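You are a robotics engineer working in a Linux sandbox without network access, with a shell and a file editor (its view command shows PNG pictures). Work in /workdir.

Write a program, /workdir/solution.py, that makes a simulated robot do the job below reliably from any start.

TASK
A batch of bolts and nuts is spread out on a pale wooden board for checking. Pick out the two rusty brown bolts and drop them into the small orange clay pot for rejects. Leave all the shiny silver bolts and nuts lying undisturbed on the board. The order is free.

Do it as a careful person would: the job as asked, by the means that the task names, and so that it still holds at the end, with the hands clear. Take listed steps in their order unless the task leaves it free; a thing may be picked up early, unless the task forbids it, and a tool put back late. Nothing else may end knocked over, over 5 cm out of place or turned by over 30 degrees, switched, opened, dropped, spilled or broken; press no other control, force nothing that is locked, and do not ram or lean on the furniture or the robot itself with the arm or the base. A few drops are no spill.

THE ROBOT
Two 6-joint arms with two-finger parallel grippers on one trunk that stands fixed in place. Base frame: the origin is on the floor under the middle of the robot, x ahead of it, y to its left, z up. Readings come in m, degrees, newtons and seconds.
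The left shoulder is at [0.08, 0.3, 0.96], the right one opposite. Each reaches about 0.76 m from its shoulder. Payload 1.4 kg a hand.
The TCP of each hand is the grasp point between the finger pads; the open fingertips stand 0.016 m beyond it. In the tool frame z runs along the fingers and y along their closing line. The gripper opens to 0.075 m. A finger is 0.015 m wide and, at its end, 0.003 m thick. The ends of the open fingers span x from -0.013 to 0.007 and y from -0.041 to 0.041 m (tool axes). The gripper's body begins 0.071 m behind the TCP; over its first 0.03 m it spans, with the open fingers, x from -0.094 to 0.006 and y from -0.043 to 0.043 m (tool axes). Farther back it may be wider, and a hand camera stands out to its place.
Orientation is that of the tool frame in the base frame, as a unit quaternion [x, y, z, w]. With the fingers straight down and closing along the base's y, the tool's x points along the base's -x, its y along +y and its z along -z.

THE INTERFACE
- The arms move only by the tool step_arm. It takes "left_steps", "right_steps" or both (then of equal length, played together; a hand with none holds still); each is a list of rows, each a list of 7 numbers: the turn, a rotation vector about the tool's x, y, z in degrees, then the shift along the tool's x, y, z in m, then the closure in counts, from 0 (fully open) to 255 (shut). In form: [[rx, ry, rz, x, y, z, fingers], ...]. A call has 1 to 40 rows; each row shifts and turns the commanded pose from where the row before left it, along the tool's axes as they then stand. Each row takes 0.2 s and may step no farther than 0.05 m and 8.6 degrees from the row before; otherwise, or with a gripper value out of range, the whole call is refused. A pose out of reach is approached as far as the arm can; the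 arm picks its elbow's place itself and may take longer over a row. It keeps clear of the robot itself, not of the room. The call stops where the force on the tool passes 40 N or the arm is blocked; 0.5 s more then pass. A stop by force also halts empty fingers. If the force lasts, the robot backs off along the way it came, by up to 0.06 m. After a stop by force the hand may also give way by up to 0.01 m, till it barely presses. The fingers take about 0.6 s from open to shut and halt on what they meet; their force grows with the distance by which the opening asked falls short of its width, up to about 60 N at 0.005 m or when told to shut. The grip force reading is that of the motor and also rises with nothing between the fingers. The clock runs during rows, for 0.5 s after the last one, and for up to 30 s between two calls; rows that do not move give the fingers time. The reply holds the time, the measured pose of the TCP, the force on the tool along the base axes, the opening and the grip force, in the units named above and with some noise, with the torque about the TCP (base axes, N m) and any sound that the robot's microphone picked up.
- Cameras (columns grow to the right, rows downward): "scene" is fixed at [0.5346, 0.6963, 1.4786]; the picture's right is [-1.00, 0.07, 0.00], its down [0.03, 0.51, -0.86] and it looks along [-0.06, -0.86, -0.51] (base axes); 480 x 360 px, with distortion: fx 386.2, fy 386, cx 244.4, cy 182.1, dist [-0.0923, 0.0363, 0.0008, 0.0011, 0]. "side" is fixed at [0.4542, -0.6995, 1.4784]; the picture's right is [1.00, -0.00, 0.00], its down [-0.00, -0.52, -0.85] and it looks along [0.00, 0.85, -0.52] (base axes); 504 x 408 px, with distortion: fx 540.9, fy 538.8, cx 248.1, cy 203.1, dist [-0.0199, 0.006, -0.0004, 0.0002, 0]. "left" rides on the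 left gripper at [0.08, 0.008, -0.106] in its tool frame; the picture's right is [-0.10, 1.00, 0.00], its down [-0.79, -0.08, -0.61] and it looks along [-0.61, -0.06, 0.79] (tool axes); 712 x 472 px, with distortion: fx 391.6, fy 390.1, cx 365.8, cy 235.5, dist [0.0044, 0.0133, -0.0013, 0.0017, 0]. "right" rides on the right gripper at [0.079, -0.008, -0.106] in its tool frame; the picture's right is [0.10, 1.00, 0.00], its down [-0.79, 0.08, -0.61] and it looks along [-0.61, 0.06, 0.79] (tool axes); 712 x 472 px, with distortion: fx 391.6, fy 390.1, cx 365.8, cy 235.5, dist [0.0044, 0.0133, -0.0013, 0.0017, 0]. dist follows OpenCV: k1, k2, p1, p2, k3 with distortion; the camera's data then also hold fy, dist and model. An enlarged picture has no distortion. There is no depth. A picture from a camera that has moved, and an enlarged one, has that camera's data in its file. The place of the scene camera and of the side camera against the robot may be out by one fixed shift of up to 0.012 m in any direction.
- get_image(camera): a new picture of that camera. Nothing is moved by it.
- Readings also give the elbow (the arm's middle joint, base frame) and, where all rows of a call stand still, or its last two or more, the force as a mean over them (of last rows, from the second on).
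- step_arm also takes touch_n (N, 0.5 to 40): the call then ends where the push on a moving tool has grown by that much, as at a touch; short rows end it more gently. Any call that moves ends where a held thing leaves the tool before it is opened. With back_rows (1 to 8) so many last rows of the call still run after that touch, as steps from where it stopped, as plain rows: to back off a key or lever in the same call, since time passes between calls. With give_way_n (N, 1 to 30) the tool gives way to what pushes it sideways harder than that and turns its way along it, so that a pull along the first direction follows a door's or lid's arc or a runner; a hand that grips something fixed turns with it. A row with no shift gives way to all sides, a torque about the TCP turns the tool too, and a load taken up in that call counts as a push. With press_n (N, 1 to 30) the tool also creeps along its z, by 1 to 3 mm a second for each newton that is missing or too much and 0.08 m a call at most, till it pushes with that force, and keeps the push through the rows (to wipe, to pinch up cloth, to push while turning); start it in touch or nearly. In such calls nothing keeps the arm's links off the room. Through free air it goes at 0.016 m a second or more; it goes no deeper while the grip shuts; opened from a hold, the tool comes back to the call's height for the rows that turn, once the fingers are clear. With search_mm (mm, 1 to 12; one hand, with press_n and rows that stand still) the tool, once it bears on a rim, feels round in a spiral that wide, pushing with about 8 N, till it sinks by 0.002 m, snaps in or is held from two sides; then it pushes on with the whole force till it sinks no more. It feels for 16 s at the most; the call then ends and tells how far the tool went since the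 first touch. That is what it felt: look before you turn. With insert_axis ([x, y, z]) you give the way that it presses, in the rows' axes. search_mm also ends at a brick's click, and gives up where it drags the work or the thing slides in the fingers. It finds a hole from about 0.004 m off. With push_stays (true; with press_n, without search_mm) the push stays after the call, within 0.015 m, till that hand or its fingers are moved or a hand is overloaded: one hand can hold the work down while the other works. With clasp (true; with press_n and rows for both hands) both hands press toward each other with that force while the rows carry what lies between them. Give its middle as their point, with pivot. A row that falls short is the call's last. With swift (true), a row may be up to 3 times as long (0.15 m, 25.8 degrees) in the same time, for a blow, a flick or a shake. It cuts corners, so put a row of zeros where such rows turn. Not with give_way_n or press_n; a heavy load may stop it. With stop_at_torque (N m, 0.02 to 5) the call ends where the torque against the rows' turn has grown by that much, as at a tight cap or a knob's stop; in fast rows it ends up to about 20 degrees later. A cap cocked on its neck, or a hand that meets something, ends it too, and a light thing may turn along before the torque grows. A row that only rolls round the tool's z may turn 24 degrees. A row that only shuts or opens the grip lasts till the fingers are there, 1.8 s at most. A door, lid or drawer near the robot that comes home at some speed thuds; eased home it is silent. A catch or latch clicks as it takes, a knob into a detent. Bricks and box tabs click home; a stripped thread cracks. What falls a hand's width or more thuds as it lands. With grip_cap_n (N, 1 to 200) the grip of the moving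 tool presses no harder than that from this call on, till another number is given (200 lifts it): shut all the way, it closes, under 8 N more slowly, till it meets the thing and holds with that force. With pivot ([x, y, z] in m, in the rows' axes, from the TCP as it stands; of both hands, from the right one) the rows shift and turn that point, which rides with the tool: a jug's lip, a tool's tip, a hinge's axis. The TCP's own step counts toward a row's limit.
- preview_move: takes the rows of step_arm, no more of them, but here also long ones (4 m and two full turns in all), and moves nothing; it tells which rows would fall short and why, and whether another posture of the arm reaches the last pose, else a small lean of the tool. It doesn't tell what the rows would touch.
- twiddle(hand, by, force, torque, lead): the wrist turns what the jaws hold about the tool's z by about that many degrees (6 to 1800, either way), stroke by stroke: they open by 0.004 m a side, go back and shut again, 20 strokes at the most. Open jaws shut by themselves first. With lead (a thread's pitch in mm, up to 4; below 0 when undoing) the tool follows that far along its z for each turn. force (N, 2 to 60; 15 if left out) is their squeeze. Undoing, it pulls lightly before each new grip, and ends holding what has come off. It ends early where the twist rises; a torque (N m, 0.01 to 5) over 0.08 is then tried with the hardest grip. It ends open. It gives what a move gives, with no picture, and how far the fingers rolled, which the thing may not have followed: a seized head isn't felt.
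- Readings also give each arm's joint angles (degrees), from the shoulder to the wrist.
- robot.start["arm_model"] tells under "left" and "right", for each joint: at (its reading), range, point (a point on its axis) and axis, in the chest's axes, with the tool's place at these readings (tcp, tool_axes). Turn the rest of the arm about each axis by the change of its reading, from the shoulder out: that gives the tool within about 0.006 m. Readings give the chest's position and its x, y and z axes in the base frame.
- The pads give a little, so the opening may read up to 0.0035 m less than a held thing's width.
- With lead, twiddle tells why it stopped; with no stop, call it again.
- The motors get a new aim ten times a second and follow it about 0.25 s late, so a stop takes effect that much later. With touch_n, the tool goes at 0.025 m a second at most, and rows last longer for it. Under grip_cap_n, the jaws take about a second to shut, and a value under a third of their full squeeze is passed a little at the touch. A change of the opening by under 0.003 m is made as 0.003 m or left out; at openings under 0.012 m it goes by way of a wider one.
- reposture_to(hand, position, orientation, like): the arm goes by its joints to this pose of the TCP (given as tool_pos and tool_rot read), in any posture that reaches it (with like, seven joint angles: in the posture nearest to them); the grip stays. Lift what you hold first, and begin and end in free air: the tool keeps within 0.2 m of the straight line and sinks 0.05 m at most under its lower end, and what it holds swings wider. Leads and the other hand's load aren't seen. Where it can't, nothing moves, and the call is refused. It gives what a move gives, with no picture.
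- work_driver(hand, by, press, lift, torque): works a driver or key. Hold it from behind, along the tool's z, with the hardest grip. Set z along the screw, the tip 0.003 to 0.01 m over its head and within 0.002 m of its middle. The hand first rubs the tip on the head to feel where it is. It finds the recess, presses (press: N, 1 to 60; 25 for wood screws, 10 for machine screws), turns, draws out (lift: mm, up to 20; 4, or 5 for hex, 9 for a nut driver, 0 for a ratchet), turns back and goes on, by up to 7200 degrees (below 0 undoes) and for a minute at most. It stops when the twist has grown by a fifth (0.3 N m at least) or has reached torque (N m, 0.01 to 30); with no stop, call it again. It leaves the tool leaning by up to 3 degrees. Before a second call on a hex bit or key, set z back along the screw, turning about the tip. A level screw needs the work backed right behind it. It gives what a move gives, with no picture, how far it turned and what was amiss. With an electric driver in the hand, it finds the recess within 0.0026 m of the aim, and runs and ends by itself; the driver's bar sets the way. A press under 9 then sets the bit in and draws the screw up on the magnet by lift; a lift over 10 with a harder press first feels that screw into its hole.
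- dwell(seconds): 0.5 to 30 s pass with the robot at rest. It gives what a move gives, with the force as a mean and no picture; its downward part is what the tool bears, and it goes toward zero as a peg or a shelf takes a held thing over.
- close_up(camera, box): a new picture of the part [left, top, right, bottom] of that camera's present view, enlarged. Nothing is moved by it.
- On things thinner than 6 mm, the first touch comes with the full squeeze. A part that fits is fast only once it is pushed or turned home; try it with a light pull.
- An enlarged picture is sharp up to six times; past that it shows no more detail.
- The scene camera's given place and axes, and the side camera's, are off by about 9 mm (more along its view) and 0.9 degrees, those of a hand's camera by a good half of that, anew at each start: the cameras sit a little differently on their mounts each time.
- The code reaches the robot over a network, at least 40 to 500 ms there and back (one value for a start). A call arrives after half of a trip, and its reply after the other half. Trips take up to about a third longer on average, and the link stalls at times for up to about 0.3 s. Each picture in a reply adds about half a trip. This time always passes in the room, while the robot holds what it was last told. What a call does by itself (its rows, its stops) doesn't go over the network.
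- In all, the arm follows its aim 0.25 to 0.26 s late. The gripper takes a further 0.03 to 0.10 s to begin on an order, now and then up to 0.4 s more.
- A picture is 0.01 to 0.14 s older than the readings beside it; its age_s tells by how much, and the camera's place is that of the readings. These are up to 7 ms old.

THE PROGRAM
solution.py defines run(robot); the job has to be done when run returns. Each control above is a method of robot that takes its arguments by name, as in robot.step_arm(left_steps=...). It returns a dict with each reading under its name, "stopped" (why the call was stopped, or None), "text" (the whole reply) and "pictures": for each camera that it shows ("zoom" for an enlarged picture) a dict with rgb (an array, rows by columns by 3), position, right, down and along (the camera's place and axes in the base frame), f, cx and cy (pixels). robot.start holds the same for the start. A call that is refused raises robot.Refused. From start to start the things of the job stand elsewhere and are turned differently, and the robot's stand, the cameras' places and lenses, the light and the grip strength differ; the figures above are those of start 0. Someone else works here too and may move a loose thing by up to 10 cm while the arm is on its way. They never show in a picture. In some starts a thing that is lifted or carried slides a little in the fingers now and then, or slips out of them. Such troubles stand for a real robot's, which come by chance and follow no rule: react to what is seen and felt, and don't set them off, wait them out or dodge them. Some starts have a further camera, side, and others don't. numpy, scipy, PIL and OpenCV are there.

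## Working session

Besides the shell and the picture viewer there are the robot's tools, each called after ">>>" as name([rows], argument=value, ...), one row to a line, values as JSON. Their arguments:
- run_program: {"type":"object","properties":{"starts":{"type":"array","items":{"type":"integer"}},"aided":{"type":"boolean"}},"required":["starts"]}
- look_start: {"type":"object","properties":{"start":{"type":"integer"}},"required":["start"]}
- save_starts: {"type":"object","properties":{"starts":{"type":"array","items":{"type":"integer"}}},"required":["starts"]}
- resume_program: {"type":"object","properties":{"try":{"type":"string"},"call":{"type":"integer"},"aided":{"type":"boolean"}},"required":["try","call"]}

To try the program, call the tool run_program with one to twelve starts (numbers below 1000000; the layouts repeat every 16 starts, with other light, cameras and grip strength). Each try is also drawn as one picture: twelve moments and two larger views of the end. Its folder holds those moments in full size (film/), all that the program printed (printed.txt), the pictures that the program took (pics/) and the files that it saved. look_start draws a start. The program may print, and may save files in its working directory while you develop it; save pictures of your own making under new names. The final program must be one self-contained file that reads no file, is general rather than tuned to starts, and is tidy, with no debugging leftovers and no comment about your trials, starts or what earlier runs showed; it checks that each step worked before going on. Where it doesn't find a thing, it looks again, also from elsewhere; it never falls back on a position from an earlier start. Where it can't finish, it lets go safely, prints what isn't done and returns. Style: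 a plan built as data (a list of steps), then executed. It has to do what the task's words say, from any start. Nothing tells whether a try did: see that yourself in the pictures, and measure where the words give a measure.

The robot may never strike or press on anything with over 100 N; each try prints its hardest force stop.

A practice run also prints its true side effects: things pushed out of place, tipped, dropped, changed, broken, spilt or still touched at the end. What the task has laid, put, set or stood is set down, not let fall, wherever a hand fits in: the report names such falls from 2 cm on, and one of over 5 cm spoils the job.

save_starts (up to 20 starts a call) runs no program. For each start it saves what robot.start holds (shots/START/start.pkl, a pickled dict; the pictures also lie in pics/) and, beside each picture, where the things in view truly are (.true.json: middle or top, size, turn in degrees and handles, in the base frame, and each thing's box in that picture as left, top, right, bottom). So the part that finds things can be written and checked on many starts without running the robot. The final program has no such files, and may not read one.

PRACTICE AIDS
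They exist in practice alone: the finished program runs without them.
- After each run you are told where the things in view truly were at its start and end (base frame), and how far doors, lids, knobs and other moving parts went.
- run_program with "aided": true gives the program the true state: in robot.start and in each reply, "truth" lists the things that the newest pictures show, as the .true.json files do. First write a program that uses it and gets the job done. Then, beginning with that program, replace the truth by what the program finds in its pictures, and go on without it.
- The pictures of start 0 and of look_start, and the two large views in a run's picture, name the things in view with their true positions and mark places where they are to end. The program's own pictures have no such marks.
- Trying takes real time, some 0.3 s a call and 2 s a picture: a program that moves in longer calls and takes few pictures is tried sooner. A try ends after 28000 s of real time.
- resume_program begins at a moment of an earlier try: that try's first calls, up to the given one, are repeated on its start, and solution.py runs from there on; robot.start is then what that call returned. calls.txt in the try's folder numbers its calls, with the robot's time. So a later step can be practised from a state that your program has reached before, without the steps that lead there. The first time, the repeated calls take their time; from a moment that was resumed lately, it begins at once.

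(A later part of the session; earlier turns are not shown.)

View /tmp/m.png

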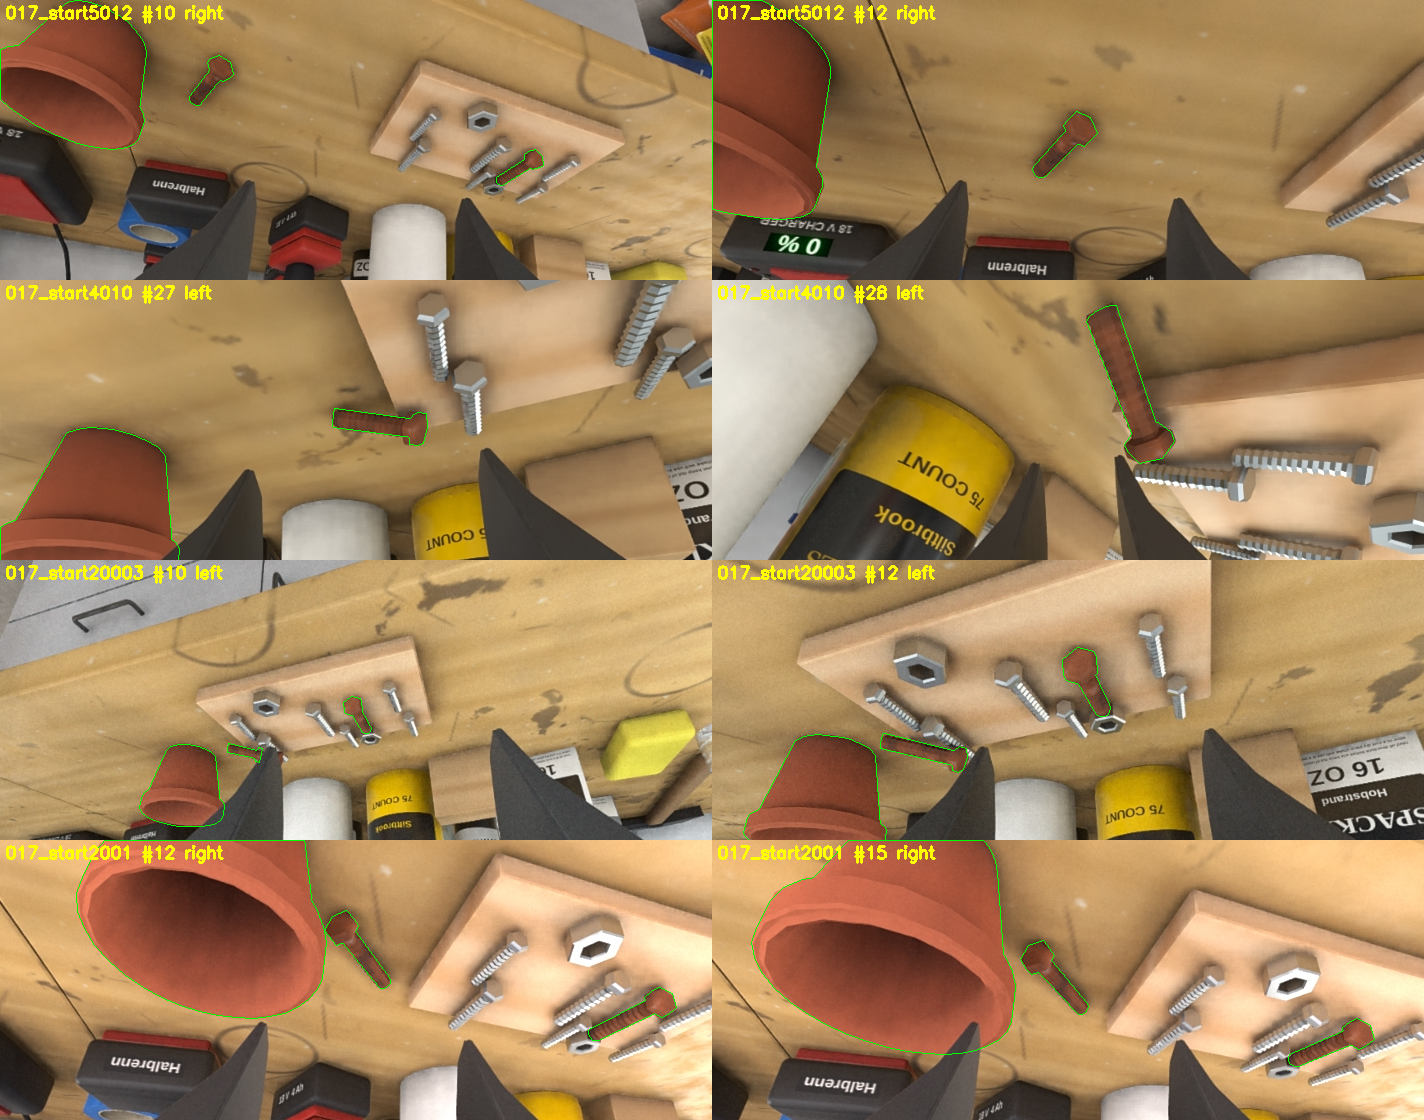

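```bash
cd /workdir && wc -l main.py && sed -n 1,330p main.py
```

```text
967 main.py
"""Pick the rusty bolts off the board and drop them into the clay pot.

The hand cameras find bolts and pot by colour and place them by fitting their silhouettes.
Plans are lists of steps, built from what is seen and felt; a step that fails its check
ends its plan, and the next one starts from a fresh look. Units: metres and degrees.
"""
import itertools
from collections import namedtuple

import cv2
import numpy as np
from scipy.ndimage import map_coordinates
from scipy.optimize import least_squares
from scipy.spatial.transform import Rotation

# The job
BOLT_COUNT = 2
MAX_DETOURS = 12            # failed checks and hand-overs, after which it gives up
WORK_HEIGHT = 0.88          # rough height of a workbench; the pictures refine it

# The things
HEAD_RADIUS, HEAD_THICKNESS, SHANK_RADIUS = 0.0103, 0.0053, 0.0055
HEAD_RISE = 0.0099          # middle of a lying bolt's head above its support
POT_HEIGHT, POT_RADIUS = 0.0805, 0.0468

# The hand; all poses are those of the fingertips' corner on the camera's side
TIP = np.array([0.006, 0.0, 0.016])
CAMERA = np.array([0.08, 0.0, -0.106]) - TIP
HULL = np.array([CAMERA, *itertools.product([0], [-0.018, 0.018], [0, -0.04]),
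                 *itertools.product([0, -0.05, -0.1], [-0.043, 0, 0.043], [-0.087])])
FULL_OPENING = 0.075
UP = np.array([0.0, 0.0, 1.0])
HOVER = (0.007, 0.045)      # how far behind and above a grasp the fingers are lined up

# Redness above that of the bench
RUST_RED, CLAY_RED, PLASTIC_RED = 0.15, 0.25, 0.62

# Viewpoints as (azimuth toward the other arm, radius from the shoulder, height, tilt)
CLEAR_OF_BENCH = (0, 0.34, 0.96, 10)
PARKED = (-30, 0.38, 1.08, 28)
CALIBRATION_VIEWS = [(0, 0.36, 1.02, 20), (12, 0.36, 1.04, 22), (-12, 0.36, 1.02, 20),
                     (22, 0.36, 1.02, 20), (-25, 0.36, 1.02, 20)]
SURVEY_VIEWS = [(12, 0.38, 1.08, 28), (28, 0.40, 1.08, 28), (-14, 0.38, 1.08, 28), (10, 0.32, 1.04, 20)]
HAND_OVER_VIEWS = [(32, 0.42, 1.07, 30), (42, 0.42, 1.07, 30), (20, 0.38, 1.07, 26)]

Pose = namedtuple("Pose", "tip turn")
Grasp = namedtuple("Grasp", "pose heading tilt opening lead cost", defaults=[0.025, 0.0, 0.0])
Sighting = namedtuple("Sighting", "hand view bolt")
Step = namedtuple("Step", "action arguments", defaults=[()])


class Setback(Exception):
    """A step did not pass its check."""


# ---------------------------------------------------------------- geometry

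def direction(heading):
    """Level unit vector(s) with that heading."""
    angle = np.radians(heading)
    return np.stack([np.cos(angle), np.sin(angle), np.zeros_like(angle)], axis=-1)


def azimuth(vector):
    return np.degrees(np.arctan2(vector[1], vector[0]))


def wrapped(angle):
    return (angle + 180) % 360 - 180


def tool_turn(heading, tilt, lean=0.0):
    """Fingers tilted from straight down toward the heading, and leant sideways."""
    angles = np.stack(np.broadcast_arrays(heading, lean, 180 - np.asarray(tilt)), axis=-1)
    return Rotation.from_euler("ZXY", angles, degrees=True)


class Arm:
    """Kinematics of one arm, for many poses at once."""

    ELBOW = 2
    SEED = np.radians([0, 45, 70, 25, 90, 0])

    def __init__(self, model, chest, chest_axes):
        joints = [i for i, axis in enumerate(model["axis"]) if any(axis)]
        axes = np.array(model["axis"])[joints] @ chest_axes
        self.axes = axes / np.linalg.norm(axes, axis=1, keepdims=True)
        self.points = np.array(model["point"])[joints] @ chest_axes + chest
        self.home = np.radians(model["at"])[joints]
        self.ranges = np.array(model["range"], float)[joints]
        self.tool = Rotation.from_matrix((np.array(model["tool_axes"]) @ chest_axes).T)
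        self.tip = np.array(model["tcp"]) @ chest_axes + chest + self.tool.apply(TIP)
        self.base = self.points[0] * [1, 1, 0]

    def forward(self, angles):
        """The poses at these joint angles, with each joint's point and axis."""
        turn, shift = Rotation.identity(len(angles)), np.zeros((len(angles), 3))
        points, axes = [], []
        for point, axis, change in zip(self.points, self.axes, (angles - self.home).T):
            points.append(turn.apply(point) + shift)
            axes.append(turn.apply(axis))
            turn = turn * Rotation.from_rotvec(np.outer(change, axis))
            shift = points[-1] - turn.apply(point)
        return Pose(turn.apply(self.tip) + shift, turn * self.tool), np.stack(points, 1), np.stack(axes, 1)

    def joint_step(self, angles, poses, turn_weight, reluctance):
        """One damped least-squares step toward the poses, and the error that it starts from."""
        now, points, axes = self.forward(angles)
        error = np.hstack([poses.tip - now.tip, turn_weight * (poses.turn * now.turn.inv()).as_rotvec()])
        effect = np.concatenate([np.cross(axes, now.tip[:, None] - points), turn_weight * axes], axis=2)
        normal = effect @ effect.transpose(0, 2, 1) + np.eye(6) * np.square(reluctance)
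        return np.linalg.solve(normal, effect @ error[..., None])[..., 0], np.linalg.norm(error, axis=1)

    def solve(self, poses, margin=0.5, least_elbow=26):
        """Joint angles for the poses, and whether each is reached within the margins."""
        low, high = self.ranges[:, 0] + margin, self.ranges[:, 1] - margin
        low[self.ELBOW] = least_elbow
        angles = np.tile(self.SEED, (len(np.atleast_2d(poses.tip)), 1))
        for _ in range(24):
            step, error = self.joint_step(angles, poses, 0.2, 0.003)
            step /= np.maximum(1, np.abs(step).max(axis=1, keepdims=True) / 0.3)
            angles = np.clip(angles + step, np.radians(low), np.radians(high))
        return angles, error < 3e-4

    def reaches(self, poses):
        """Whether each pose is reached with room left for corrections."""
        return self.solve(poses, margin=7, least_elbow=38)[1]

    def nudged(self, pose, offset):
        """The pose with its tip shifted a little, sparing the shoulder, whose friction spoils small steps."""
        angles, goal = self.solve(pose)[0], Pose(pose.tip + offset, pose.turn)
        for _ in range(2):
            angles += self.joint_step(angles, goal, 0.01, [0.003, 0.1, 0.003, 0.003, 0.1, 0.1])[0]
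        tips, turns = self.forward(angles)[0]
        return Pose(tips[0], turns[0])

    def path(self, start, goal, pace):
        """Eased poses from start to goal: straight where the joints allow, else by the joints."""
        swing = (start.turn.inv() * goal.turn).as_rotvec()
        count = max(np.linalg.norm(goal.tip - start.tip) / pace, np.degrees(np.linalg.norm(swing)) / 4.5)
        share = (1 - np.cos(np.linspace(0, np.pi, int(min(count, 36)) + 2)))[:, None] / 2
        poses = Pose(start.tip + share * (goal.tip - start.tip), start.turn * Rotation.from_rotvec(share * swing))
        angles, reached = self.solve(poses)
        if not reached[-1]:
            raise Setback("the pose is out of reach")
        if reached.all() or not reached[0]:
            return poses
        return self.forward(angles[0] + share * (angles[-1] - angles[0]))[0]


# ---------------------------------------------------------------- seeing

class View:
    """One picture with its camera; shift corrects the camera's place, in its own axes.

    Colours are log(R/G), "red", and log(G/B), "yellow", above those of the bench, so a cast drops out.
    """

    def __init__(self, picture, shift, bench_colour):
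        self.axes = np.array([picture["right"], picture["down"], picture["along"]], float)
        self.origin = np.array(picture["position"]) + shift @ self.axes
        self.focal = np.array([picture["f"], picture.get("fy", picture["f"])])
        self.centre = np.array([picture["cx"], picture["cy"]])
        self.dist = np.array(picture.get("dist", np.zeros(5)), float)
        self.rgb = cv2.GaussianBlur(np.float32(picture["rgb"]), (0, 0), 0.7) + 4
        self.colour = np.log(self.rgb[..., :2] / self.rgb[..., 1:])
        self.red, self.yellow = np.moveaxis(self.colour - bench_colour, -1, 0)
        self.silver = (self.red < -0.1) & (self.yellow < -0.27)
        self.bare_bench = (np.abs(self.red) < 0.08) & (np.abs(self.yellow) < 0.1)
        self.pale_wood = (np.abs(self.red) < 0.1) & (self.yellow < -0.08) & ~self.silver

    def project(self, points):
        local = (points - self.origin) @ self.axes.T
        depth = np.maximum(local[..., 2], 0.01)
        x, y = local[..., 0] / depth, local[..., 1] / depth
        k1, k2, p1, p2, k3 = self.dist
        r2 = np.minimum(x * x + y * y, 2.0)
        radial = 1 + r2 * (k1 + r2 * (k2 + r2 * k3))
        return np.stack([x * radial + 2 * p1 * x * y + p2 * (r2 + 2 * x * x),
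                         y * radial + 2 * p2 * x * y + p1 * (r2 + 2 * y * y)], axis=-1) * self.focal + self.centre

    def ray(self, pixel):
        flat = cv2.undistortPoints(((pixel - self.centre) / self.focal).reshape(1, 1, 2), np.eye(3), self.dist)
        return np.append(flat, 1.0) @ self.axes

    def on_mask(self, mask, points):
        """Whether each point appears on the mask."""
        columns, rows = np.moveaxis(self.project(points), -1, 0)
        return map_coordinates(np.uint8(mask), [rows, columns], order=0) > 0

    def share_shown(self, thing):
        """The share of the thing's corners that lie within the picture."""
        return self.on_mask(np.ones_like(self.red), np.vstack(thing.parts())).mean()

    def silhouette(self, parts, grow=0):
        """Mask of the convex parts as the camera would see them."""
        mask = np.zeros(self.red.shape, np.uint8)
        for part in parts:
            cv2.fillConvexPoly(mask, cv2.convexHull(np.int32(self.project(part).round())), 1)
        return grown(mask, grow)

    def outlines(self, level, least_area, hidden=False):
        """Sub-pixel outlines of the patches redder than level, without their hidden stretches."""
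        hidden = grown(self.red > PLASTIC_RED, 3) | hidden
        count, labels, stats, _ = cv2.connectedComponentsWithStats(np.uint8((self.red > level) & ~hidden))
        unsure = np.pad(grown(hidden, 2)[2:-2, 2:-2], 2, constant_values=True)
        for label in range(1, count):
            left, top, width, height, area = stats[label]
            if area < least_area:
                continue
            left, top = max(left - 7, 0), max(top - 7, 0)
            window = np.s_[top:top + height + 14, left:left + width + 14]
            patch, red = labels[window] == label, self.red[window]
            around = min(np.percentile(red[grown(patch, 6) & ~grown(patch, 3)], 70), 0.08)
            edge = around + 0.4 * (np.percentile(red[patch], 60) - around)
            fine = cv2.resize(np.where(grown(patch, 2), red - edge, -0.1), None, fx=4, fy=4)
            contours = cv2.findContours(np.uint8(fine > 0), cv2.RETR_EXTERNAL, cv2.CHAIN_APPROX_NONE)[0]
            points = (max(contours, key=len)[:, 0] + 0.5) / 4 - 0.5 + [left, top]
            points = points[~unsure[np.int32(points[:, 1]), np.int32(points[:, 0])]]
            if len(points) > 100:
                yield points[np.linspace(0, len(points) - 1, 100).astype(int)]


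def grown(mask, radius):
    return cv2.dilate(np.uint8(mask), np.ones((2 * radius + 1, 2 * radius + 1), np.uint8)) > 0


def ring(radius, height, corners):
    angles = np.arange(corners) * 2 * np.pi / corners
    return np.stack([radius * np.cos(angles), radius * np.sin(angles), np.full(corners, height)], axis=1)


class Bolt(namedtuple("Bolt", "x y z yaw droop roll length")):
    """A lying hex bolt, placed by the middle of its head's top; yaw points along the shank."""

    HEAD = np.vstack([ring(HEAD_RADIUS, 0, 6), ring(HEAD_RADIUS, HEAD_THICKNESS, 6)])
    SHANK = ring(SHANK_RADIUS, 0, 12)

    @property
    def place(self):
        return np.array(self[:3])

    @property
    def middle(self):
        """The point of the support under the bolt's middle."""
        return self.place + direction(self.yaw) * self.length / 2 - HEAD_RISE * UP

    def parts(self):
        turn = Rotation.from_euler("ZYZ", [self.yaw, 90 + self.droop, self.roll], degrees=True).as_matrix()
        shank = np.vstack([self.SHANK + HEAD_THICKNESS * UP, self.SHANK + self.length * UP])
        return [part @ turn.T + self.place for part in (self.HEAD, shank)]


class Pot(namedtuple("Pot", "x y z lean_x lean_y")):
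    """A flower pot, placed by the middle of its mouth."""

    BODY = np.vstack([ring(0.0305, -POT_HEIGHT, 32), ring(0.0423, -0.0145, 32)])
    LIP = np.vstack([ring(POT_RADIUS, -0.0125, 32), ring(POT_RADIUS, 0, 32)])

    @property
    def place(self):
        return np.array(self[:3])

    def parts(self):
        turn = Rotation.from_rotvec([self.lean_x, self.lean_y, 0], degrees=True).as_matrix()
        return [part @ turn.T + self.place for part in (self.BODY, self.LIP)]


def gaps(view, outline, thing):
    """Signed distance in pixels of each outline point from the thing's silhouette."""
    distances = []
    for part in thing.parts():
        pixels = view.project(part)
        hull = pixels[cv2.convexHull(np.float32(pixels), returnPoints=False)[:, 0]]
        normals = (np.roll(hull, -1, axis=0) - hull)[:, ::-1] * [1, -1]
        normals /= np.linalg.norm(normals, axis=1, keepdims=True) + 1e-12
        distances.append((outline @ normals.T - (hull * normals).sum(axis=1)).max(axis=1))
    return np.min(distances, axis=0)


def fitted(view, outline, start, prior, spread, softness):
    """The (cost, thing) that best explains the outline, given prior values and their spreads."""
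    def thing_at(deviation):
        return type(start)(*(np.array(prior) + deviation * spread))

    def misfit(deviation):
        gap = gaps(view, outline, thing_at(deviation))
        return np.append(np.sign(gap) * softness * np.sqrt(np.log1p((gap / softness) ** 2)), deviation)

    result = least_squares(misfit, (np.array(start) - prior) / spread, ftol=1e-3, max_nfev=25)
    return result.cost, thing_at(result.x)


def onto_outline(view, outline, thing):
    """The thing shifted so that it appears where the outline is, and as large."""
    points = np.vstack(thing.parts())
    line = view.ray((outline.min(axis=0) + outline.max(axis=0)) / 2)
    body = points - (points.min(axis=0) + points.max(axis=0)) / 2
    size = np.linalg.norm(np.ptp(view.project(body + view.origin + 0.25 * line), axis=0))
    depth = 0.25 * size / np.linalg.norm(np.ptp(outline, axis=0))
    place = thing.place + body[0] - points[0] + view.origin + depth * line
    return thing._replace(x=place[0], y=place[1], z=place[2])


def share_filled(view, thing, level, hidden):
    """The share of the thing's silhouette that is redder than level."""
    inside = view.silhouette(thing.parts()) & ~np.asarray(hidden)
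    return (view.red[inside] > level).sum() / max(inside.sum(), 1)


def explains(view, outline, thing, level, hidden):
    """Whether the thing's silhouette follows the outline and is mostly of its colour."""
    on_edge = np.abs(gaps(view, outline, thing)) < 1.0 + np.ptp(outline, axis=0).max() / 100
    return on_edge.mean() > 0.55 and share_filled(view, thing, level, hidden) > 0.6


def looks_rusty(view, bolt):
    """Whether the bolt is wholly in the picture, rust-coloured and lying on wood."""
    if view.share_shown(bolt) < 1:
        return False
    inside = view.silhouette(bolt.parts())
    around = grown(inside, 6) & ~grown(inside, 3)
    wood = (np.abs(view.red[around]) < RUST_RED) & (view.yellow[around] > -0.3)
    return np.median(view.red[inside]) < 0.42 and -0.24 < np.median(view.yellow[inside]) < 0.08 and wood.mean() > 0.3


def looks_like_pot(view, outline, pot, hidden):
    """Whether the pot stands upright at about the bench's height and has the colour of clay."""
    if abs(pot.z - POT_HEIGHT - WORK_HEIGHT) > 0.06 or np.hypot(pot.lean_x, pot.lean_y) > 12:
        return False
```

```bash
cd /workdir && sed -n 330,680p main.py
```

```text
        return False
    inside = view.silhouette(pot.parts()) & ~np.asarray(hidden)
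    return (explains(view, outline, pot, CLAY_RED, hidden) and 0.33 < np.median(view.red[inside]) < 0.52
            and -0.2 < np.median(view.yellow[inside]) < 0.06 and (view.red[inside] > PLASTIC_RED).mean() < 0.16)


def find_pot(view, expected=None, hidden=False):
    """The pot, or None. A pot that is half out of the picture counts only near where it is expected."""
    plain = Pot(0, 0, WORK_HEIGHT + POT_HEIGHT, 0, 0)
    trials, found = [], []
    for outline in view.outlines(CLAY_RED, 1200, hidden):
        start = onto_outline(view, outline, plain)
        trials.append((outline, start, plain._replace(x=start.x, y=start.y), 0.1))
    if expected:
        points = np.vstack(expected.parts())
        elsewhere = ~view.silhouette([1.5 * points - 0.5 * points.mean(axis=0)])
        trials += [(outline, expected, expected._replace(lean_x=0, lean_y=0), 0.02)
                   for outline in view.outlines(CLAY_RED, 1200, elsewhere | hidden)]
    for outline, pot, prior, spread in trials:
        for softness in (5.0, 0.7):
            cost, pot = fitted(view, outline, pot, prior, [spread, spread, 0.02, 3, 3], softness)
        near = expected and np.linalg.norm(pot.place - expected.place) < 0.035
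        if (near or view.share_shown(pot) > 0.5) and looks_like_pot(view, outline, pot, hidden):
            found.append((not near, cost - 150 * share_filled(view, pot, CLAY_RED, hidden), pot))
    return min(found)[-1] if found else None


def find_bolts(view, pot):
    """All rusty bolts that lie at about the bench's height, outside the pot."""
    hidden = view.silhouette(pot.parts(), 3) if pot else False
    plain = Bolt(0, 0, WORK_HEIGHT + 0.02, 0, 5, 0, 0.06)
    spread = [0.1, 0.1, 0.02, 90, 3, 60, 0.005]
    bolts = []
    for outline in view.outlines(RUST_RED, 70, hidden):
        starts = [onto_outline(view, outline, plain._replace(yaw=yaw)) for yaw in range(0, 360, 30)]
        starts.sort(key=lambda start: np.abs(gaps(view, outline, start)).mean())
        fits = [fitted(view, outline, start, start._replace(z=plain.z), spread, 3.0) for start in starts[:5]]
        rough = min(fits)[1]
        prior = plain._replace(x=rough.x, y=rough.y, yaw=rough.yaw)
        bolt = min(fitted(view, outline, rough._replace(roll=roll), prior, spread, 0.6) for roll in (0, 30))[1]
        if (abs(bolt.z - plain.z) < 0.06 and abs(bolt.length - plain.length) < 0.02
                and explains(view, outline, bolt, RUST_RED, hidden) and looks_rusty(view, bolt)):
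            bolts.append(bolt)
    return bolts


def follow_bolt(view, bolt, pot):
    """A known bolt as placed by this closer view, or None if it isn't there."""
    hidden = view.silhouette(pot.parts()) & (view.red > CLAY_RED) & ~view.silhouette(bolt.parts(), 12)
    spread = [0.02, 0.02, 0.02, 5, 3, 30, 0.003]
    outlines = list(view.outlines(RUST_RED, 300, hidden))
    if not outlines:
        return None
    outline = min(outlines, key=lambda points: np.abs(gaps(view, points, bolt)).mean())
    fits = []
    for start in (bolt, onto_outline(view, outline, bolt)):
        rough = fitted(view, outline, start, bolt, spread, 5.0)[1]
        fits += [fitted(view, outline, rough._replace(roll=rough.roll + roll), bolt, spread, 0.6) for roll in (0, 30)]
    seen = min(fits)[1]
    if np.linalg.norm(seen.place - bolt.place) < 0.025 and explains(view, outline, seen, RUST_RED, hidden):
        return seen
    return None


def colour_of_bench(views):
    """The colour of the bench, the yellowest of the large surfaces in front of the robot."""
    points = np.mgrid[0.52:0.72:0.005, -0.6:0.6:0.005, 0:1].reshape(3, -1).T + WORK_HEIGHT * UP
    colours = []
    for view in views:
        columns, rows = np.int32(view.project(points[view.on_mask(np.ones_like(view.red), points)])).T
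        colours.append(view.colour[rows, columns])
    colours = np.vstack(colours)
    colour = np.median(colours[colours[:, 1] > np.median(colours[:, 1])], axis=0)
    for _ in range(4):
        distances = np.linalg.norm(colours - colour, axis=1)
        colour = colours[distances < distances.min() + 0.07].mean(axis=0)
    return colour


def find_fingertip(view, pose, opening, side):
    """The pixel of one fingertip's inner corner, and how clearly the finger's edges show."""
    corners = np.array([[-0.0016, 0.0066, -0.016], [0, 0.0024, 0], [0, 0, 0], [-0.009, 0, 0.0015]])
    pixels = view.project(pose.turn.apply((corners + [0, opening / 2, 0]) * [1, side, 1]) + pose.tip)
    slope_down, slope_right = np.gradient(np.sqrt(view.rgb[..., 0]))
    edges = []
    for begin, end in zip(pixels, pixels[1:]):
        outward = (end - begin)[::-1] * [1, -1] / np.linalg.norm(end - begin)
        outward *= np.sign(outward @ (begin - pixels.mean(axis=0)))
        contrast = np.clip(slope_right * outward[0] + slope_down * outward[1], -1, 2)
        edges.append((contrast, np.linspace(begin, end, 16)))
    best = np.zeros(2)
    for span, step in ((45, 1.0), (4, 0.25)):
        offsets = best + step * np.mgrid[-span:span + 1, -span:span + 1].reshape(2, -1).T
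        scores = np.vstack([map_coordinates(contrast, (points + offsets[:, None]).T[::-1], order=1)
                            for contrast, points in edges]).mean(axis=0)
        best = offsets[scores.argmax()]
    return pixels[2] + best, scores.max()


def camera_shift(view, pose, opening):
    """Where the camera sits against its given place, from the open fingertips; None if unclear."""
    tips = [find_fingertip(view, pose, opening, side) for side in (1, -1)]
    rays = np.array([view.ray(pixel) for pixel, _ in tips])
    span = pose.turn.apply([0, opening, 0])
    depths = np.linalg.lstsq((rays * [[1], [-1]]).T, span, rcond=None)[0]
    ends = rays * depths[:, None]
    shift = view.axes @ (pose.tip - ends.mean(axis=0) - view.origin)
    clear = min(score for _, score in tips) > 0.7 and np.linalg.norm(ends[0] - ends[1] - span) < 0.003
    return shift if clear and np.linalg.norm(shift) < 0.03 else None


# ---------------------------------------------------------------- moving

class Hand:
    """One arm with its gripper and camera. aim is the commanded pose, pose the measured one."""

    def __init__(self, robot, name):
        start = robot.start
        self.robot, self.name = robot, name
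        self.arm = Arm(start["arm_model"][name], np.array(start["chest position"]), np.array(start["chest axes"]))
        self.opening = FULL_OPENING
        self.shift, self.bench_colour, self.calibrated = np.zeros(3), np.zeros(2), False
        self.read(start)
        self.aim = self.pose

    def read(self, reply):
        turn = Rotation.from_quat(reply[self.name + "_tool_rot"])
        self.pose = Pose(np.array(reply[self.name + "_tool_pos"]) + turn.apply(TIP), turn)
        self.width = reply[self.name + "_grip_width"]

    @property
    def holding(self):
        return self.opening == 0 and self.width > 0.005

    def look(self):
        picture = self.robot.get_image(camera=self.name)["pictures"][self.name]
        return View(picture, self.shift, self.bench_colour)

    def play(self, motions):
        closure = round(255 * (1 - self.opening / FULL_OPENING))
        rows = [[*map(float, motion), closure] for motion in motions]
        try:
            reply = self.robot.step_arm(**{self.name + "_steps": rows})
        except self.robot.Refused as refusal:
            raise Setback(f"a move was refused: {refusal}") from refusal
        self.read(reply)
        fell_short = np.any(motions) and any("out of reach" in key for key in reply)
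        if reply["stopped"] or fell_short:
            self.aim = self.pose
            raise Setback(f"the {self.name} arm stopped: {reply['stopped'] or 'out of reach'}")

    def move(self, goal, pace=0.025):
        tips, turns = self.arm.path(self.aim, goal, pace)
        backward = turns[:-1].inv()
        shifts = backward.apply(np.diff(tips - turns.apply(TIP), axis=0))
        self.play([*np.hstack([(backward * turns[1:]).as_rotvec(degrees=True), shifts]), np.zeros(6)])
        self.aim = goal

    def shift_by(self, offset):
        self.move(Pose(self.aim.tip + offset, self.aim.turn), pace=0.015)

    def nudge(self, offset):
        self.move(self.arm.nudged(self.aim, offset), pace=0.008)

    def set_fingers(self, opening):
        self.opening = opening
        self.play(np.zeros((4, 6)))

    def settle(self, tip, heading, tolerance):
        """Correct the command till the tip is within the (ahead, sideways, up) tolerance."""
        frame = np.array([direction(heading), direction(heading + 90), UP])
        for _ in range(6):
            if (np.abs(frame @ (tip - self.pose.tip)) <= tolerance).all():
                return
            self.nudge(0.9 * (tip - self.pose.tip))
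        if (np.abs(frame @ (tip - self.pose.tip)) > 2 * np.array(tolerance)).any():
            raise Setback("the hand does not settle")

    def lower_to(self, tip):
        """Come down in gentle steps, not pressing on what is met; gives the height that is left."""
        unanswered = np.clip(self.pose.tip[2] - self.aim.tip[2], -0.012, 0)    # slack in the joints
        for _ in range(14):
            gap, height = tip - self.pose.tip, self.pose.tip[2]
            if gap[2] > -0.001 or unanswered > 0.009:
                break
            drop = np.clip(-0.75 * gap[2], 0.002, 0.013)
            self.nudge(gap * [0.6, 0.6, 0] * (gap[2] < -0.004) - drop * UP)
            unanswered = unanswered + drop if height - self.pose.tip[2] < 0.2 * drop else 0.0
        return self.pose.tip[2] - tip[2]

    def move_above(self, pose, rise, pace=0.015):
        """Go to the pose raised that much, and drawn toward the shoulder as far as the reach demands."""
        tips = pose.tip + rise * UP - np.outer(np.arange(0, 0.12, 0.01), direction(self.heading_to(pose.tip)))
        reached = self.arm.reaches(Pose(tips, pose.turn))
        self.move(Pose(tips[reached.argmax() if reached.any() else 4], pose.turn), pace)

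    def hover_over(self, grasp):
        """Turn to the grasp well above the bench, then come down to just above it."""
        self.move_above(grasp.pose, 0.09, pace=0.02)
        self.move(Pose(grasp.pose.tip + hover_offset(grasp.heading, *HOVER), grasp.pose.turn), pace=0.012)

    def go_to_viewpoint(self, inward, radius, height, tilt):
        heading = -np.sign(self.arm.base[1]) * inward
        self.move(Pose(self.arm.base + radius * direction(heading) + height * UP, tool_turn(heading, tilt)))

    def heading_to(self, place):
        return azimuth(place - self.arm.base)

    def steepest_pose(self, tip, heading, least_tilt, most_tilt, camera_floor=0.0):
        """The reachable pose with the least tilt, raised to keep the camera above its floor; or None."""
        turns = tool_turn(heading, np.arange(least_tilt, most_tilt + 1.0, 2))
        tips = tip + np.outer(np.maximum(0, camera_floor - tip[2] - turns.apply(CAMERA)[:, 2]), UP)
        reached = np.flatnonzero(self.arm.reaches(Pose(tips, turns)))
        return Pose(tips[reached[0]], turns[reached[0]]) if len(reached) else None


# ---------------------------------------------------------------- choosing poses

def hover_offset(heading, back, up):
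    return up * UP - back * direction(heading)


def first_reachable(hand, poses, heading, order):
    """The first index in order whose pose the hand reaches, hovering too; or None."""
    for batch in np.array_split(order, len(order) // 400 + 1):
        for back, up in (HOVER, (0, 0)):
            if len(batch):
                tips = poses.tip[batch] + hover_offset(heading[batch], back, up)
                batch = batch[hand.arm.reaches(Pose(tips, poses.turn[batch]))]
        if len(batch):
            return batch[0]
    return None


def clear_of_pot(poses, pot):
    """Whether the hand keeps off the pot in each pose."""
    points = poses.tip + np.array([poses.turn.apply(point) for point in HULL]) - pot.place
    return ((np.linalg.norm(points[..., :2], axis=-1) > POT_RADIUS + 0.015) | (points[..., 2] > 0.018)).all(axis=0)


def finger_crowding(view, tips, heading, opening):
    """The share of the fingers' room that silver parts take up, for each grasp."""
    along, across = direction(heading), direction(heading + 90)
    points = [tips + 0.005 * UP + ahead * along + side * (opening[:, None] / 2 + out) * across
              for ahead in (-0.016, -0.008, 0, 0.008) for side in (-1, 1) for out in (-0.004, 0.001, 0.005)]
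    return view.on_mask(view.silver, np.array(points)).mean(axis=0)


def camera_crowding(sighting, bolt, poses):
    """How nearly, from 0 to 1, each grasp brings the camera down onto the board, as the wide view shows that."""
    view, offsets = sighting.view, poses.turn.apply(CAMERA)
    beneath = poses.tip - bolt.middle + sighting.bolt.middle + offsets * [1, 1, 0] + ring(0.022, 0.006, 8)[:, None]
    over_bench = np.any([view.on_mask(view.bare_bench, beneath + [0, aside, 0]) for aside in (-0.2, 0.2)], axis=0)
    lowness = np.clip((0.06 - offsets[:, 2]) / 0.02, 0, 1)
    return lowness * (over_bench & view.on_mask(view.pale_wood | view.silver, beneath)).mean(axis=0)


def grasp_tips(bolt, heading, tilt, lean, slide, opening):
    """Where the fingertips stand to take the shank clear of the head."""
    head_first = np.abs(wrapped(heading - bolt.yaw)) < 90
    along = slide + np.where(head_first, np.maximum(0.0135 + 0.0155 * np.tan(np.radians(tilt)), 0.022), 0.028)
    rise = np.abs(np.sin(np.radians(lean))) * (opening / 2 + 0.0025)
    aside = -np.tan(np.radians(lean)) * (rise - 0.0075)
    return (bolt.place + np.outer(along, direction(bolt.yaw)) + np.outer(rise - HEAD_RISE, UP)
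            + aside[:, None] * direction(heading + 90))


def choose_grasp(hand, bolt, pot, view, sighting, failed_turns):
    """The cheapest grasp within reach, or None; its lead is how far the tips stand past the bolt's balance point."""
    tilts = [*range(0, 40, 5), *range(40, 57, 2)]
    options = itertools.product((0, 180), (0, -10, 10, -20, 20, -32, 32), tilts, (0, -12, 12, -22, 22), (0, 0.009))
    end, skew, tilt, lean, slide = np.array(list(options)).T
    heading = wrapped(bolt.yaw + end + skew)
    opening = 0.025 + 0.00025 * np.abs(skew)
    poses = Pose(grasp_tips(bolt, heading, tilt, lean, slide, opening), tool_turn(heading, tilt, lean))
    off_board = view.on_mask(view.bare_bench, bolt.middle + ring(0.02, 0, 24)).mean() > 0.45
    camera_risk = (off_board | (np.abs(heading) > 25)) * camera_crowding(sighting, bolt, poses)
    cost = (np.abs(skew) / 7 + np.abs(lean) / 5 + np.maximum(tilt - 44, 0) / 3.5 + np.abs(tilt - 30) / 40
            + 60 * slide + 30 * finger_crowding(view, poses.tip, heading, opening) + 10 * camera_risk)
    for turn in failed_turns:
        cost += 2.5 * np.exp(-np.degrees((poses.turn * turn.inv()).magnitude()) / 15)
    outward = np.abs(wrapped(heading - hand.heading_to(bolt.place))) < 100
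    usable = outward & clear_of_pot(poses, pot) & (camera_risk < 0.65)
    best = first_reachable(hand, poses, heading, np.flatnonzero(usable)[cost[usable].argsort()])
    if best is None:
        return None
    lead = (poses.tip[best] - bolt.place - 0.35 * bolt.length * direction(bolt.yaw)) @ direction(heading[best])
    return Grasp(Pose(poses.tip[best], poses.turn[best]), heading[best], tilt[best], opening[best], lead, cost[best])


def inspection_pose(hand, bolt):
    heading = hand.heading_to(bolt.middle)
    return hand.steepest_pose(bolt.middle + hover_offset(heading, 0.08, 0.095), heading, 28, 60)


def release_pose(hand, pot, grasp):
    """The bolt's low end over the middle of the pot, tilted up so that it goes in end first; or None."""
    heading, beyond = hand.heading_to(pot.place), 0.008 + 0.6 * grasp.lead
    poses = (hand.steepest_pose(pot.place + hover_offset(heading, short - beyond, 0.02), heading,
                                np.clip(grasp.tilt + 28, 74, 80), 88, camera_floor=pot.z - 0.02)
             for short in np.arange(0, 0.018, 0.004))
    return next(filter(None, poses), None)


def find_free_spot(view, pot, giver, taker):
    """A grasp on the bare bench that suits both hands, or None."""
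    spots = np.mgrid[0.4:0.7:0.01, -0.25:0.25:0.015, 0:1].reshape(3, -1).T + (pot.z - POT_HEIGHT) * UP
    room = np.vstack([ring(radius, 0, 12) for radius in (0.012, 0.027, 0.045)] + [[-0.08, 0, 0]] * 3)
    free = view.on_mask(view.bare_bench, spots[:, None] + room).mean(axis=1) > 0.94
    spots = spots[free & (np.linalg.norm((spots - pot.place)[:, :2], axis=1) > POT_RADIUS + 0.06)]
    if not len(spots):
        return None
    own, other = (azimuth((spots - hand.arm.base).T) for hand in (giver, taker))
    for tilt, share in itertools.product((36, 42, 46, 50), (0.5, 0.3, 0.1)):
        heading = own + share * (other - own)
        poses = Pose(spots, tool_turn(heading, tilt))
        farther = Pose(spots + 0.012 * direction(other), poses.turn)
        order = np.flatnonzero(clear_of_pot(poses, pot) & taker.arm.reaches(farther))
        best = first_reachable(giver, poses, heading, order)
        if best is not None:
            return Grasp(Pose(spots[best], poses.turn[best]), heading[best], tilt)
    return None


# ---------------------------------------------------------------- the job

class Job:
    """What is known of the work, the steps that do it, and the plans made of them."""

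    def __init__(self, robot):
        self.hands = [Hand(robot, "left"), Hand(robot, "right")]
        self.hand = self.hands[0]
        self.sighting = self.bolt = self.pot = self.grasp = None
        self.spot = None            # where a held bolt can be laid down
        self.failures = []          # (hand, pose) of picks that came to nothing
        self.dropped = self.failed_drops = self.detours = 0
        self.pot_confirmed = False
        self.outcome = None

    @property
    def idle_hand(self):
        return next(hand for hand in self.hands if hand is not self.hand)

    # Plans

    def next_plan(self):
        """The steps that the state of the work calls for."""
        uncalibrated = [hand for hand in self.hands if not hand.calibrated]
        if uncalibrated:
            return [Step(self.calibrate, (hand,)) for hand in uncalibrated]
        if not self.hand.holding:
```

```bash
cd /workdir && sed -n 680,980p main.py
```

```text
        if not self.hand.holding:
            return self.plan_pick() if self.bolt else [Step(self.survey)]
        if not self.pot_confirmed:
            return [Step(self.approach_pot)]
        if self.failed_drops < 2 and release_pose(self.hand, self.pot, self.grasp):
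            return [Step(self.hold_over_pot), Step(self.centre_over_pot), Step(self.release)]
        return [Step(self.choose_hand_over_spot), Step(self.lay_down)]

    def plan_pick(self):
        return [Step(self.idle_hand.go_to_viewpoint, PARKED),
                Step(self.inspect_bolt),
                Step(self.hover),
                Step(self.line_up),
                Step(self.straddle),
                Step(self.grip),
                Step(self.lift)]

    def plan_recovery(self):
        return [Step(self.note_setback), Step(self.rise_clear)]

    def plan_ending(self):
        if self.hand.holding:
            return [Step(self.lay_down), Step(self.hand.go_to_viewpoint, PARKED)]
        return [Step(self.rise_clear)]

    # Looking around

    @staticmethod
    def calibrate(hand):
        """Raise the hand; learn its camera's true place and the bench's colour in it."""
        hand.go_to_viewpoint(*CLEAR_OF_BENCH)
        shifts, views = [], []
        for viewpoint in CALIBRATION_VIEWS:
            hand.go_to_viewpoint(*viewpoint)
            views.append(hand.look())
            shift = camera_shift(views[-1], hand.pose, hand.width)
            if shift is None:
                continue
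            agreeing = [other for other in shifts if np.linalg.norm(other - shift) < 0.003]
            shifts = (agreeing or shifts) + [shift]
            if agreeing:
                break
        hand.shift = np.median(shifts or [hand.shift], axis=0)
        hand.bench_colour, hand.calibrated = colour_of_bench(views), True

    def survey(self):
        """Look over the bench and choose a bolt and a hand, or else settle the outcome."""
        pots, sightings = {}, []
        for viewpoint in SURVEY_VIEWS:
            for hand in (self.hand, self.idle_hand):
                hand.opening = FULL_OPENING
                hand.go_to_viewpoint(*viewpoint)
                view = hand.look()
                pot = find_pot(view)
                sightings += [Sighting(hand, view, bolt) for bolt in find_bolts(view, pot)]
                if pot:
                    pots.setdefault(hand, pot)
            if pots and self.choose(sightings, pots):
                return
        if not pots:
            self.outcome = "Not done: the clay pot was not found."
        elif any(np.linalg.norm((bolt.place - hand.arm.base)[:2]) < 0.95 for hand, _, bolt in sightings):
            self.outcome = "Not done: a rusty bolt lies out of reach."
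        elif self.dropped < BOLT_COUNT:
            self.outcome = f"Not sure: no rusty bolt is left in sight, but only {self.dropped} went in by hand."
        else:
            self.outcome = "Done: the rusty bolts are in the pot."

    def choose(self, sightings, pots):
        """Take on the easiest pair of bolt and hand, from the pot outward; False if no bolt is near enough."""
        any_pot, options = next(iter(pots.values())), []
        carries = [np.linalg.norm((sighting.bolt.place - any_pot.place)[:2]) for sighting in sightings]
        for hand, (sighting, carry) in itertools.product(self.hands, zip(sightings, carries)):
            bolt, pot = sighting.bolt, pots.get(hand, any_pot)
            if inspection_pose(hand, bolt) is None:
                continue
            failed_turns = self.failed_turns(hand, bolt)
            grasp = choose_grasp(hand, bolt, pot, sighting.view, sighting, failed_turns)
            cost = grasp.cost + 5 * (release_pose(hand, pot, grasp) is None) if grasp else 30
            cost += 2 * (sighting.hand is not hand) + 1.5 * len(failed_turns) + 8 * (carry > min(carries) + 0.05)
            options.append((cost, hand, sighting, pot))
        if options:
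            _, self.hand, self.sighting, self.pot = min(options, key=lambda option: option[0])
            self.bolt = self.sighting.bolt
        return bool(options)

    def failed_turns(self, hand, bolt):
        """How the hand was turned each time that it failed at this place."""
        return [pose.turn for tried, pose in self.failures
                if tried is hand and np.linalg.norm((pose.tip - bolt.middle)[:2]) < 0.045]

    # Picking

    def inspect_bolt(self):
        """Look at the bolt from nearby, following it if it lies elsewhere, and choose the grasp."""
        hand = self.hand
        for _ in range(3):
            pose, expected = inspection_pose(hand, self.bolt), self.bolt.middle
            if pose is None:
                break
            hand.move(pose)
            view = hand.look()
            pot = find_pot(view, self.pot)
            bolts = find_bolts(view, pot)
            if not bolts:
                raise Setback("no rusty bolt lies there")
            self.pot = pot or self.pot
            self.bolt = min(bolts, key=lambda bolt: np.linalg.norm(bolt.middle - expected))
            if np.linalg.norm(self.bolt.middle - expected) < 0.035:
                failed_turns = self.failed_turns(hand, self.bolt)
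                self.grasp = choose_grasp(hand, self.bolt, self.pot, view, self.sighting, failed_turns)
                if self.grasp:
                    return
                break
        raise Setback(f"the {hand.name} hand cannot take the bolt")

    def track_bolt(self):
        """Look again and shift the grasp with the bolt."""
        bolt = follow_bolt(self.hand.look(), self.bolt, self.pot)
        if bolt is None or abs(bolt.yaw - self.bolt.yaw) > 10:
            raise Setback("the bolt is not where it was")
        tip, turn = self.grasp.pose
        self.grasp = self.grasp._replace(pose=Pose(tip + bolt.middle - self.bolt.middle, turn))
        self.bolt = bolt

    def hover(self):
        """Stand the fingers above the grasp, just wide enough for the shank."""
        self.hand.opening = self.grasp.opening
        self.hand.hover_over(self.grasp)
        self.track_bolt()

    def line_up(self):
        """Come as near as the camera still sees over the other parts, and look once more."""
        hand, (tip, turn) = self.hand, self.grasp.pose
        tip = tip + max(0.024, 0.038 - turn.apply(CAMERA)[2]) * UP
        hand.shift_by((tip - hand.pose.tip) * UP)
        hand.settle(tip, self.grasp.heading, (0.004, 0.002, 0.004))
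        self.track_bolt()

    def straddle(self):
        """Lower the open fingers on either side of the shank, to just above its support."""
        hand, tip = self.hand, self.grasp.pose.tip
        hand.shift_by((tip + 0.021 * UP - hand.pose.tip) * UP)
        hand.settle(tip + 0.02 * UP, self.grasp.heading, (0.003, 0.0015, 0.008))
        if hand.lower_to(tip + 0.0032 * UP) > 0.003:
            raise Setback("the fingers do not get down beside the bolt")

    def grip(self):
        hand = self.hand
        self.spot, self.pot_confirmed, self.failed_drops = self.grasp, False, 0
        hand.set_fingers(0)
        if not hand.holding or hand.width > 0.023:
            hand.set_fingers(self.grasp.opening)
            raise Setback("the fingers did not close on the bolt")

    def lift(self):
        hand, grasp = self.hand, self.grasp
        pose = Pose(grasp.pose.tip + hover_offset(grasp.heading, 0.008, 0), hand.aim.turn)
        for rise, pace in ((0.05, 0.008), (0.105, 0.015)):
            hand.move_above(pose, rise, pace)
            self.check_held()

    def check_held(self):
        if not self.hand.holding:
            raise Setback("the bolt slipped out")

    # Delivering

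    def look_at_pot(self):
        """Place the pot as the carrying hand sees it past its load; False if it is not in view."""
        hand, grasp = self.hand, self.grasp.pose
        self.check_held()
        view = hand.look()
        load = [(hand.pose.turn * grasp.turn.inv()).apply(part - grasp.tip) + hand.pose.tip
                for part in self.bolt.parts()]
        pot = find_pot(view, self.pot, view.silhouette(load, 14))
        self.pot, self.pot_confirmed = pot or self.pot, pot is not None
        return self.pot_confirmed

    def approach_pot(self):
        """Carry the bolt to just short of the pot and see where that stands now, from farther off if need be."""
        hand, place = self.hand, self.pot.place
        outward = hand.heading_to(place)
        on_the_way = np.clip(wrapped(azimuth(place - hand.pose.tip) - outward), -75, 75)
        for slant, nearest, up in ((on_the_way, 0.09, 0.065), (0, 0.12, 0.1), (0, 0.2, 0.12)):
            poses = (hand.steepest_pose(place + hover_offset(outward + slant, short, up), outward + slant / 4, 32, 58)
                     for short in np.arange(nearest, 0.4, 0.025))
            pose = next(filter(None, poses), None)
            if pose:
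                hand.move(pose, pace=0.02)
                if self.look_at_pot():
                    return
        self.lay_down()
        raise Setback("the pot is not where it was")

    def hold_over_pot(self):
        """Come over the pot with the camera above its rim, then down."""
        hand, heading = self.hand, self.hand.heading_to(self.pot.place)
        pose = release_pose(hand, self.pot, self.grasp)
        hand.move(Pose(pose.tip + hover_offset(heading, 0.012, 0.035), pose.turn), pace=0.012)
        hand.move(Pose(pose.tip + (hand.aim.tip - hand.pose.tip) / 2, pose.turn), pace=0.008)

    def centre_over_pot(self):
        """Correct the hand's place till the camera shows the bolt over the mouth."""
        hand = self.hand
        for _ in range(3):
            pose = self.look_at_pot() and release_pose(hand, self.pot, self.grasp)
            if not pose:
                break
            error = (pose.tip - hand.pose.tip) * [1, 1, 0]
            if np.linalg.norm(error) < 0.007:
                return
            if np.linalg.norm(error) > 0.025:
                break
            hand.nudge(error)
        raise Setback("the pot is not under the bolt")

    def release(self):
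        hand = self.hand
        hand.set_fingers(0.04)
        if hand.width < 0.03:
            raise Setback("the fingers did not open")
        self.dropped += 1
        self.bolt = None
        hand.shift_by(hover_offset(hand.heading_to(self.pot.place), 0.025, 0.07))

    def choose_hand_over_spot(self):
        """Find room on the bench from where the other hand can take the bolt; else it goes back where it lay."""
        self.detours += 1
        for viewpoint in HAND_OVER_VIEWS:
            self.hand.go_to_viewpoint(*viewpoint)
            self.check_held()
            spot = find_free_spot(self.hand.look(), self.pot, self.hand, self.idle_hand)
            if spot:
                self.spot = spot
                return

    def lay_down(self):
        """Lower the bolt till it rests on its spot, let go and draw back."""
        hand, spot = self.hand, self.spot
        hand.hover_over(spot)
        self.check_held()
        if hand.lower_to(spot.pose.tip - 0.03 * UP) > 0.065:
            raise Setback("something is in the way on the bench")
        hand.set_fingers(spot.opening)
        self.failures += [(hand, spot.pose)] * 2
        self.bolt = None
        self.rise_clear()

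    # Recovering

    def note_setback(self):
        self.detours += 1
        if self.hand.holding:
            self.failed_drops += 1
        elif self.bolt:
            self.failures.append((self.hand, Pose(self.bolt.middle, self.hand.aim.turn)))
            self.bolt = None

    def rise_clear(self):
        """Bring the working hand up till fingers and camera are above the things on the bench."""
        hand = self.hand
        rim = self.pot.z if self.pot else WORK_HEIGHT + POT_HEIGHT
        rise = rim + 0.04 - hand.pose.tip[2] - min(hand.pose.turn.apply(CAMERA)[2], 0)
        if rise > 0.01:
            hand.aim = pose = hand.pose
            hand.move_above(pose, 0.045, pace=0.01)
            hand.move_above(pose, max(rise + 0.015, 0.06))


def execute(plan):
    """Do the steps in turn; False if one failed its check."""
    for step in plan:
        try:
            step.action(*step.arguments)
        except Setback as setback:
            print(f"{step.action.__name__}: {setback}")
            return False
    return True


def run(robot):
    job = Job(robot)
    while job.outcome is None and job.detours < MAX_DETOURS:
        if not execute(job.next_plan()):
            execute(job.plan_recovery())
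    execute(job.plan_ending())
    print(job.outcome or f"Not done: gave up with {job.dropped} of {BOLT_COUNT} rusty bolts in the pot.")
```

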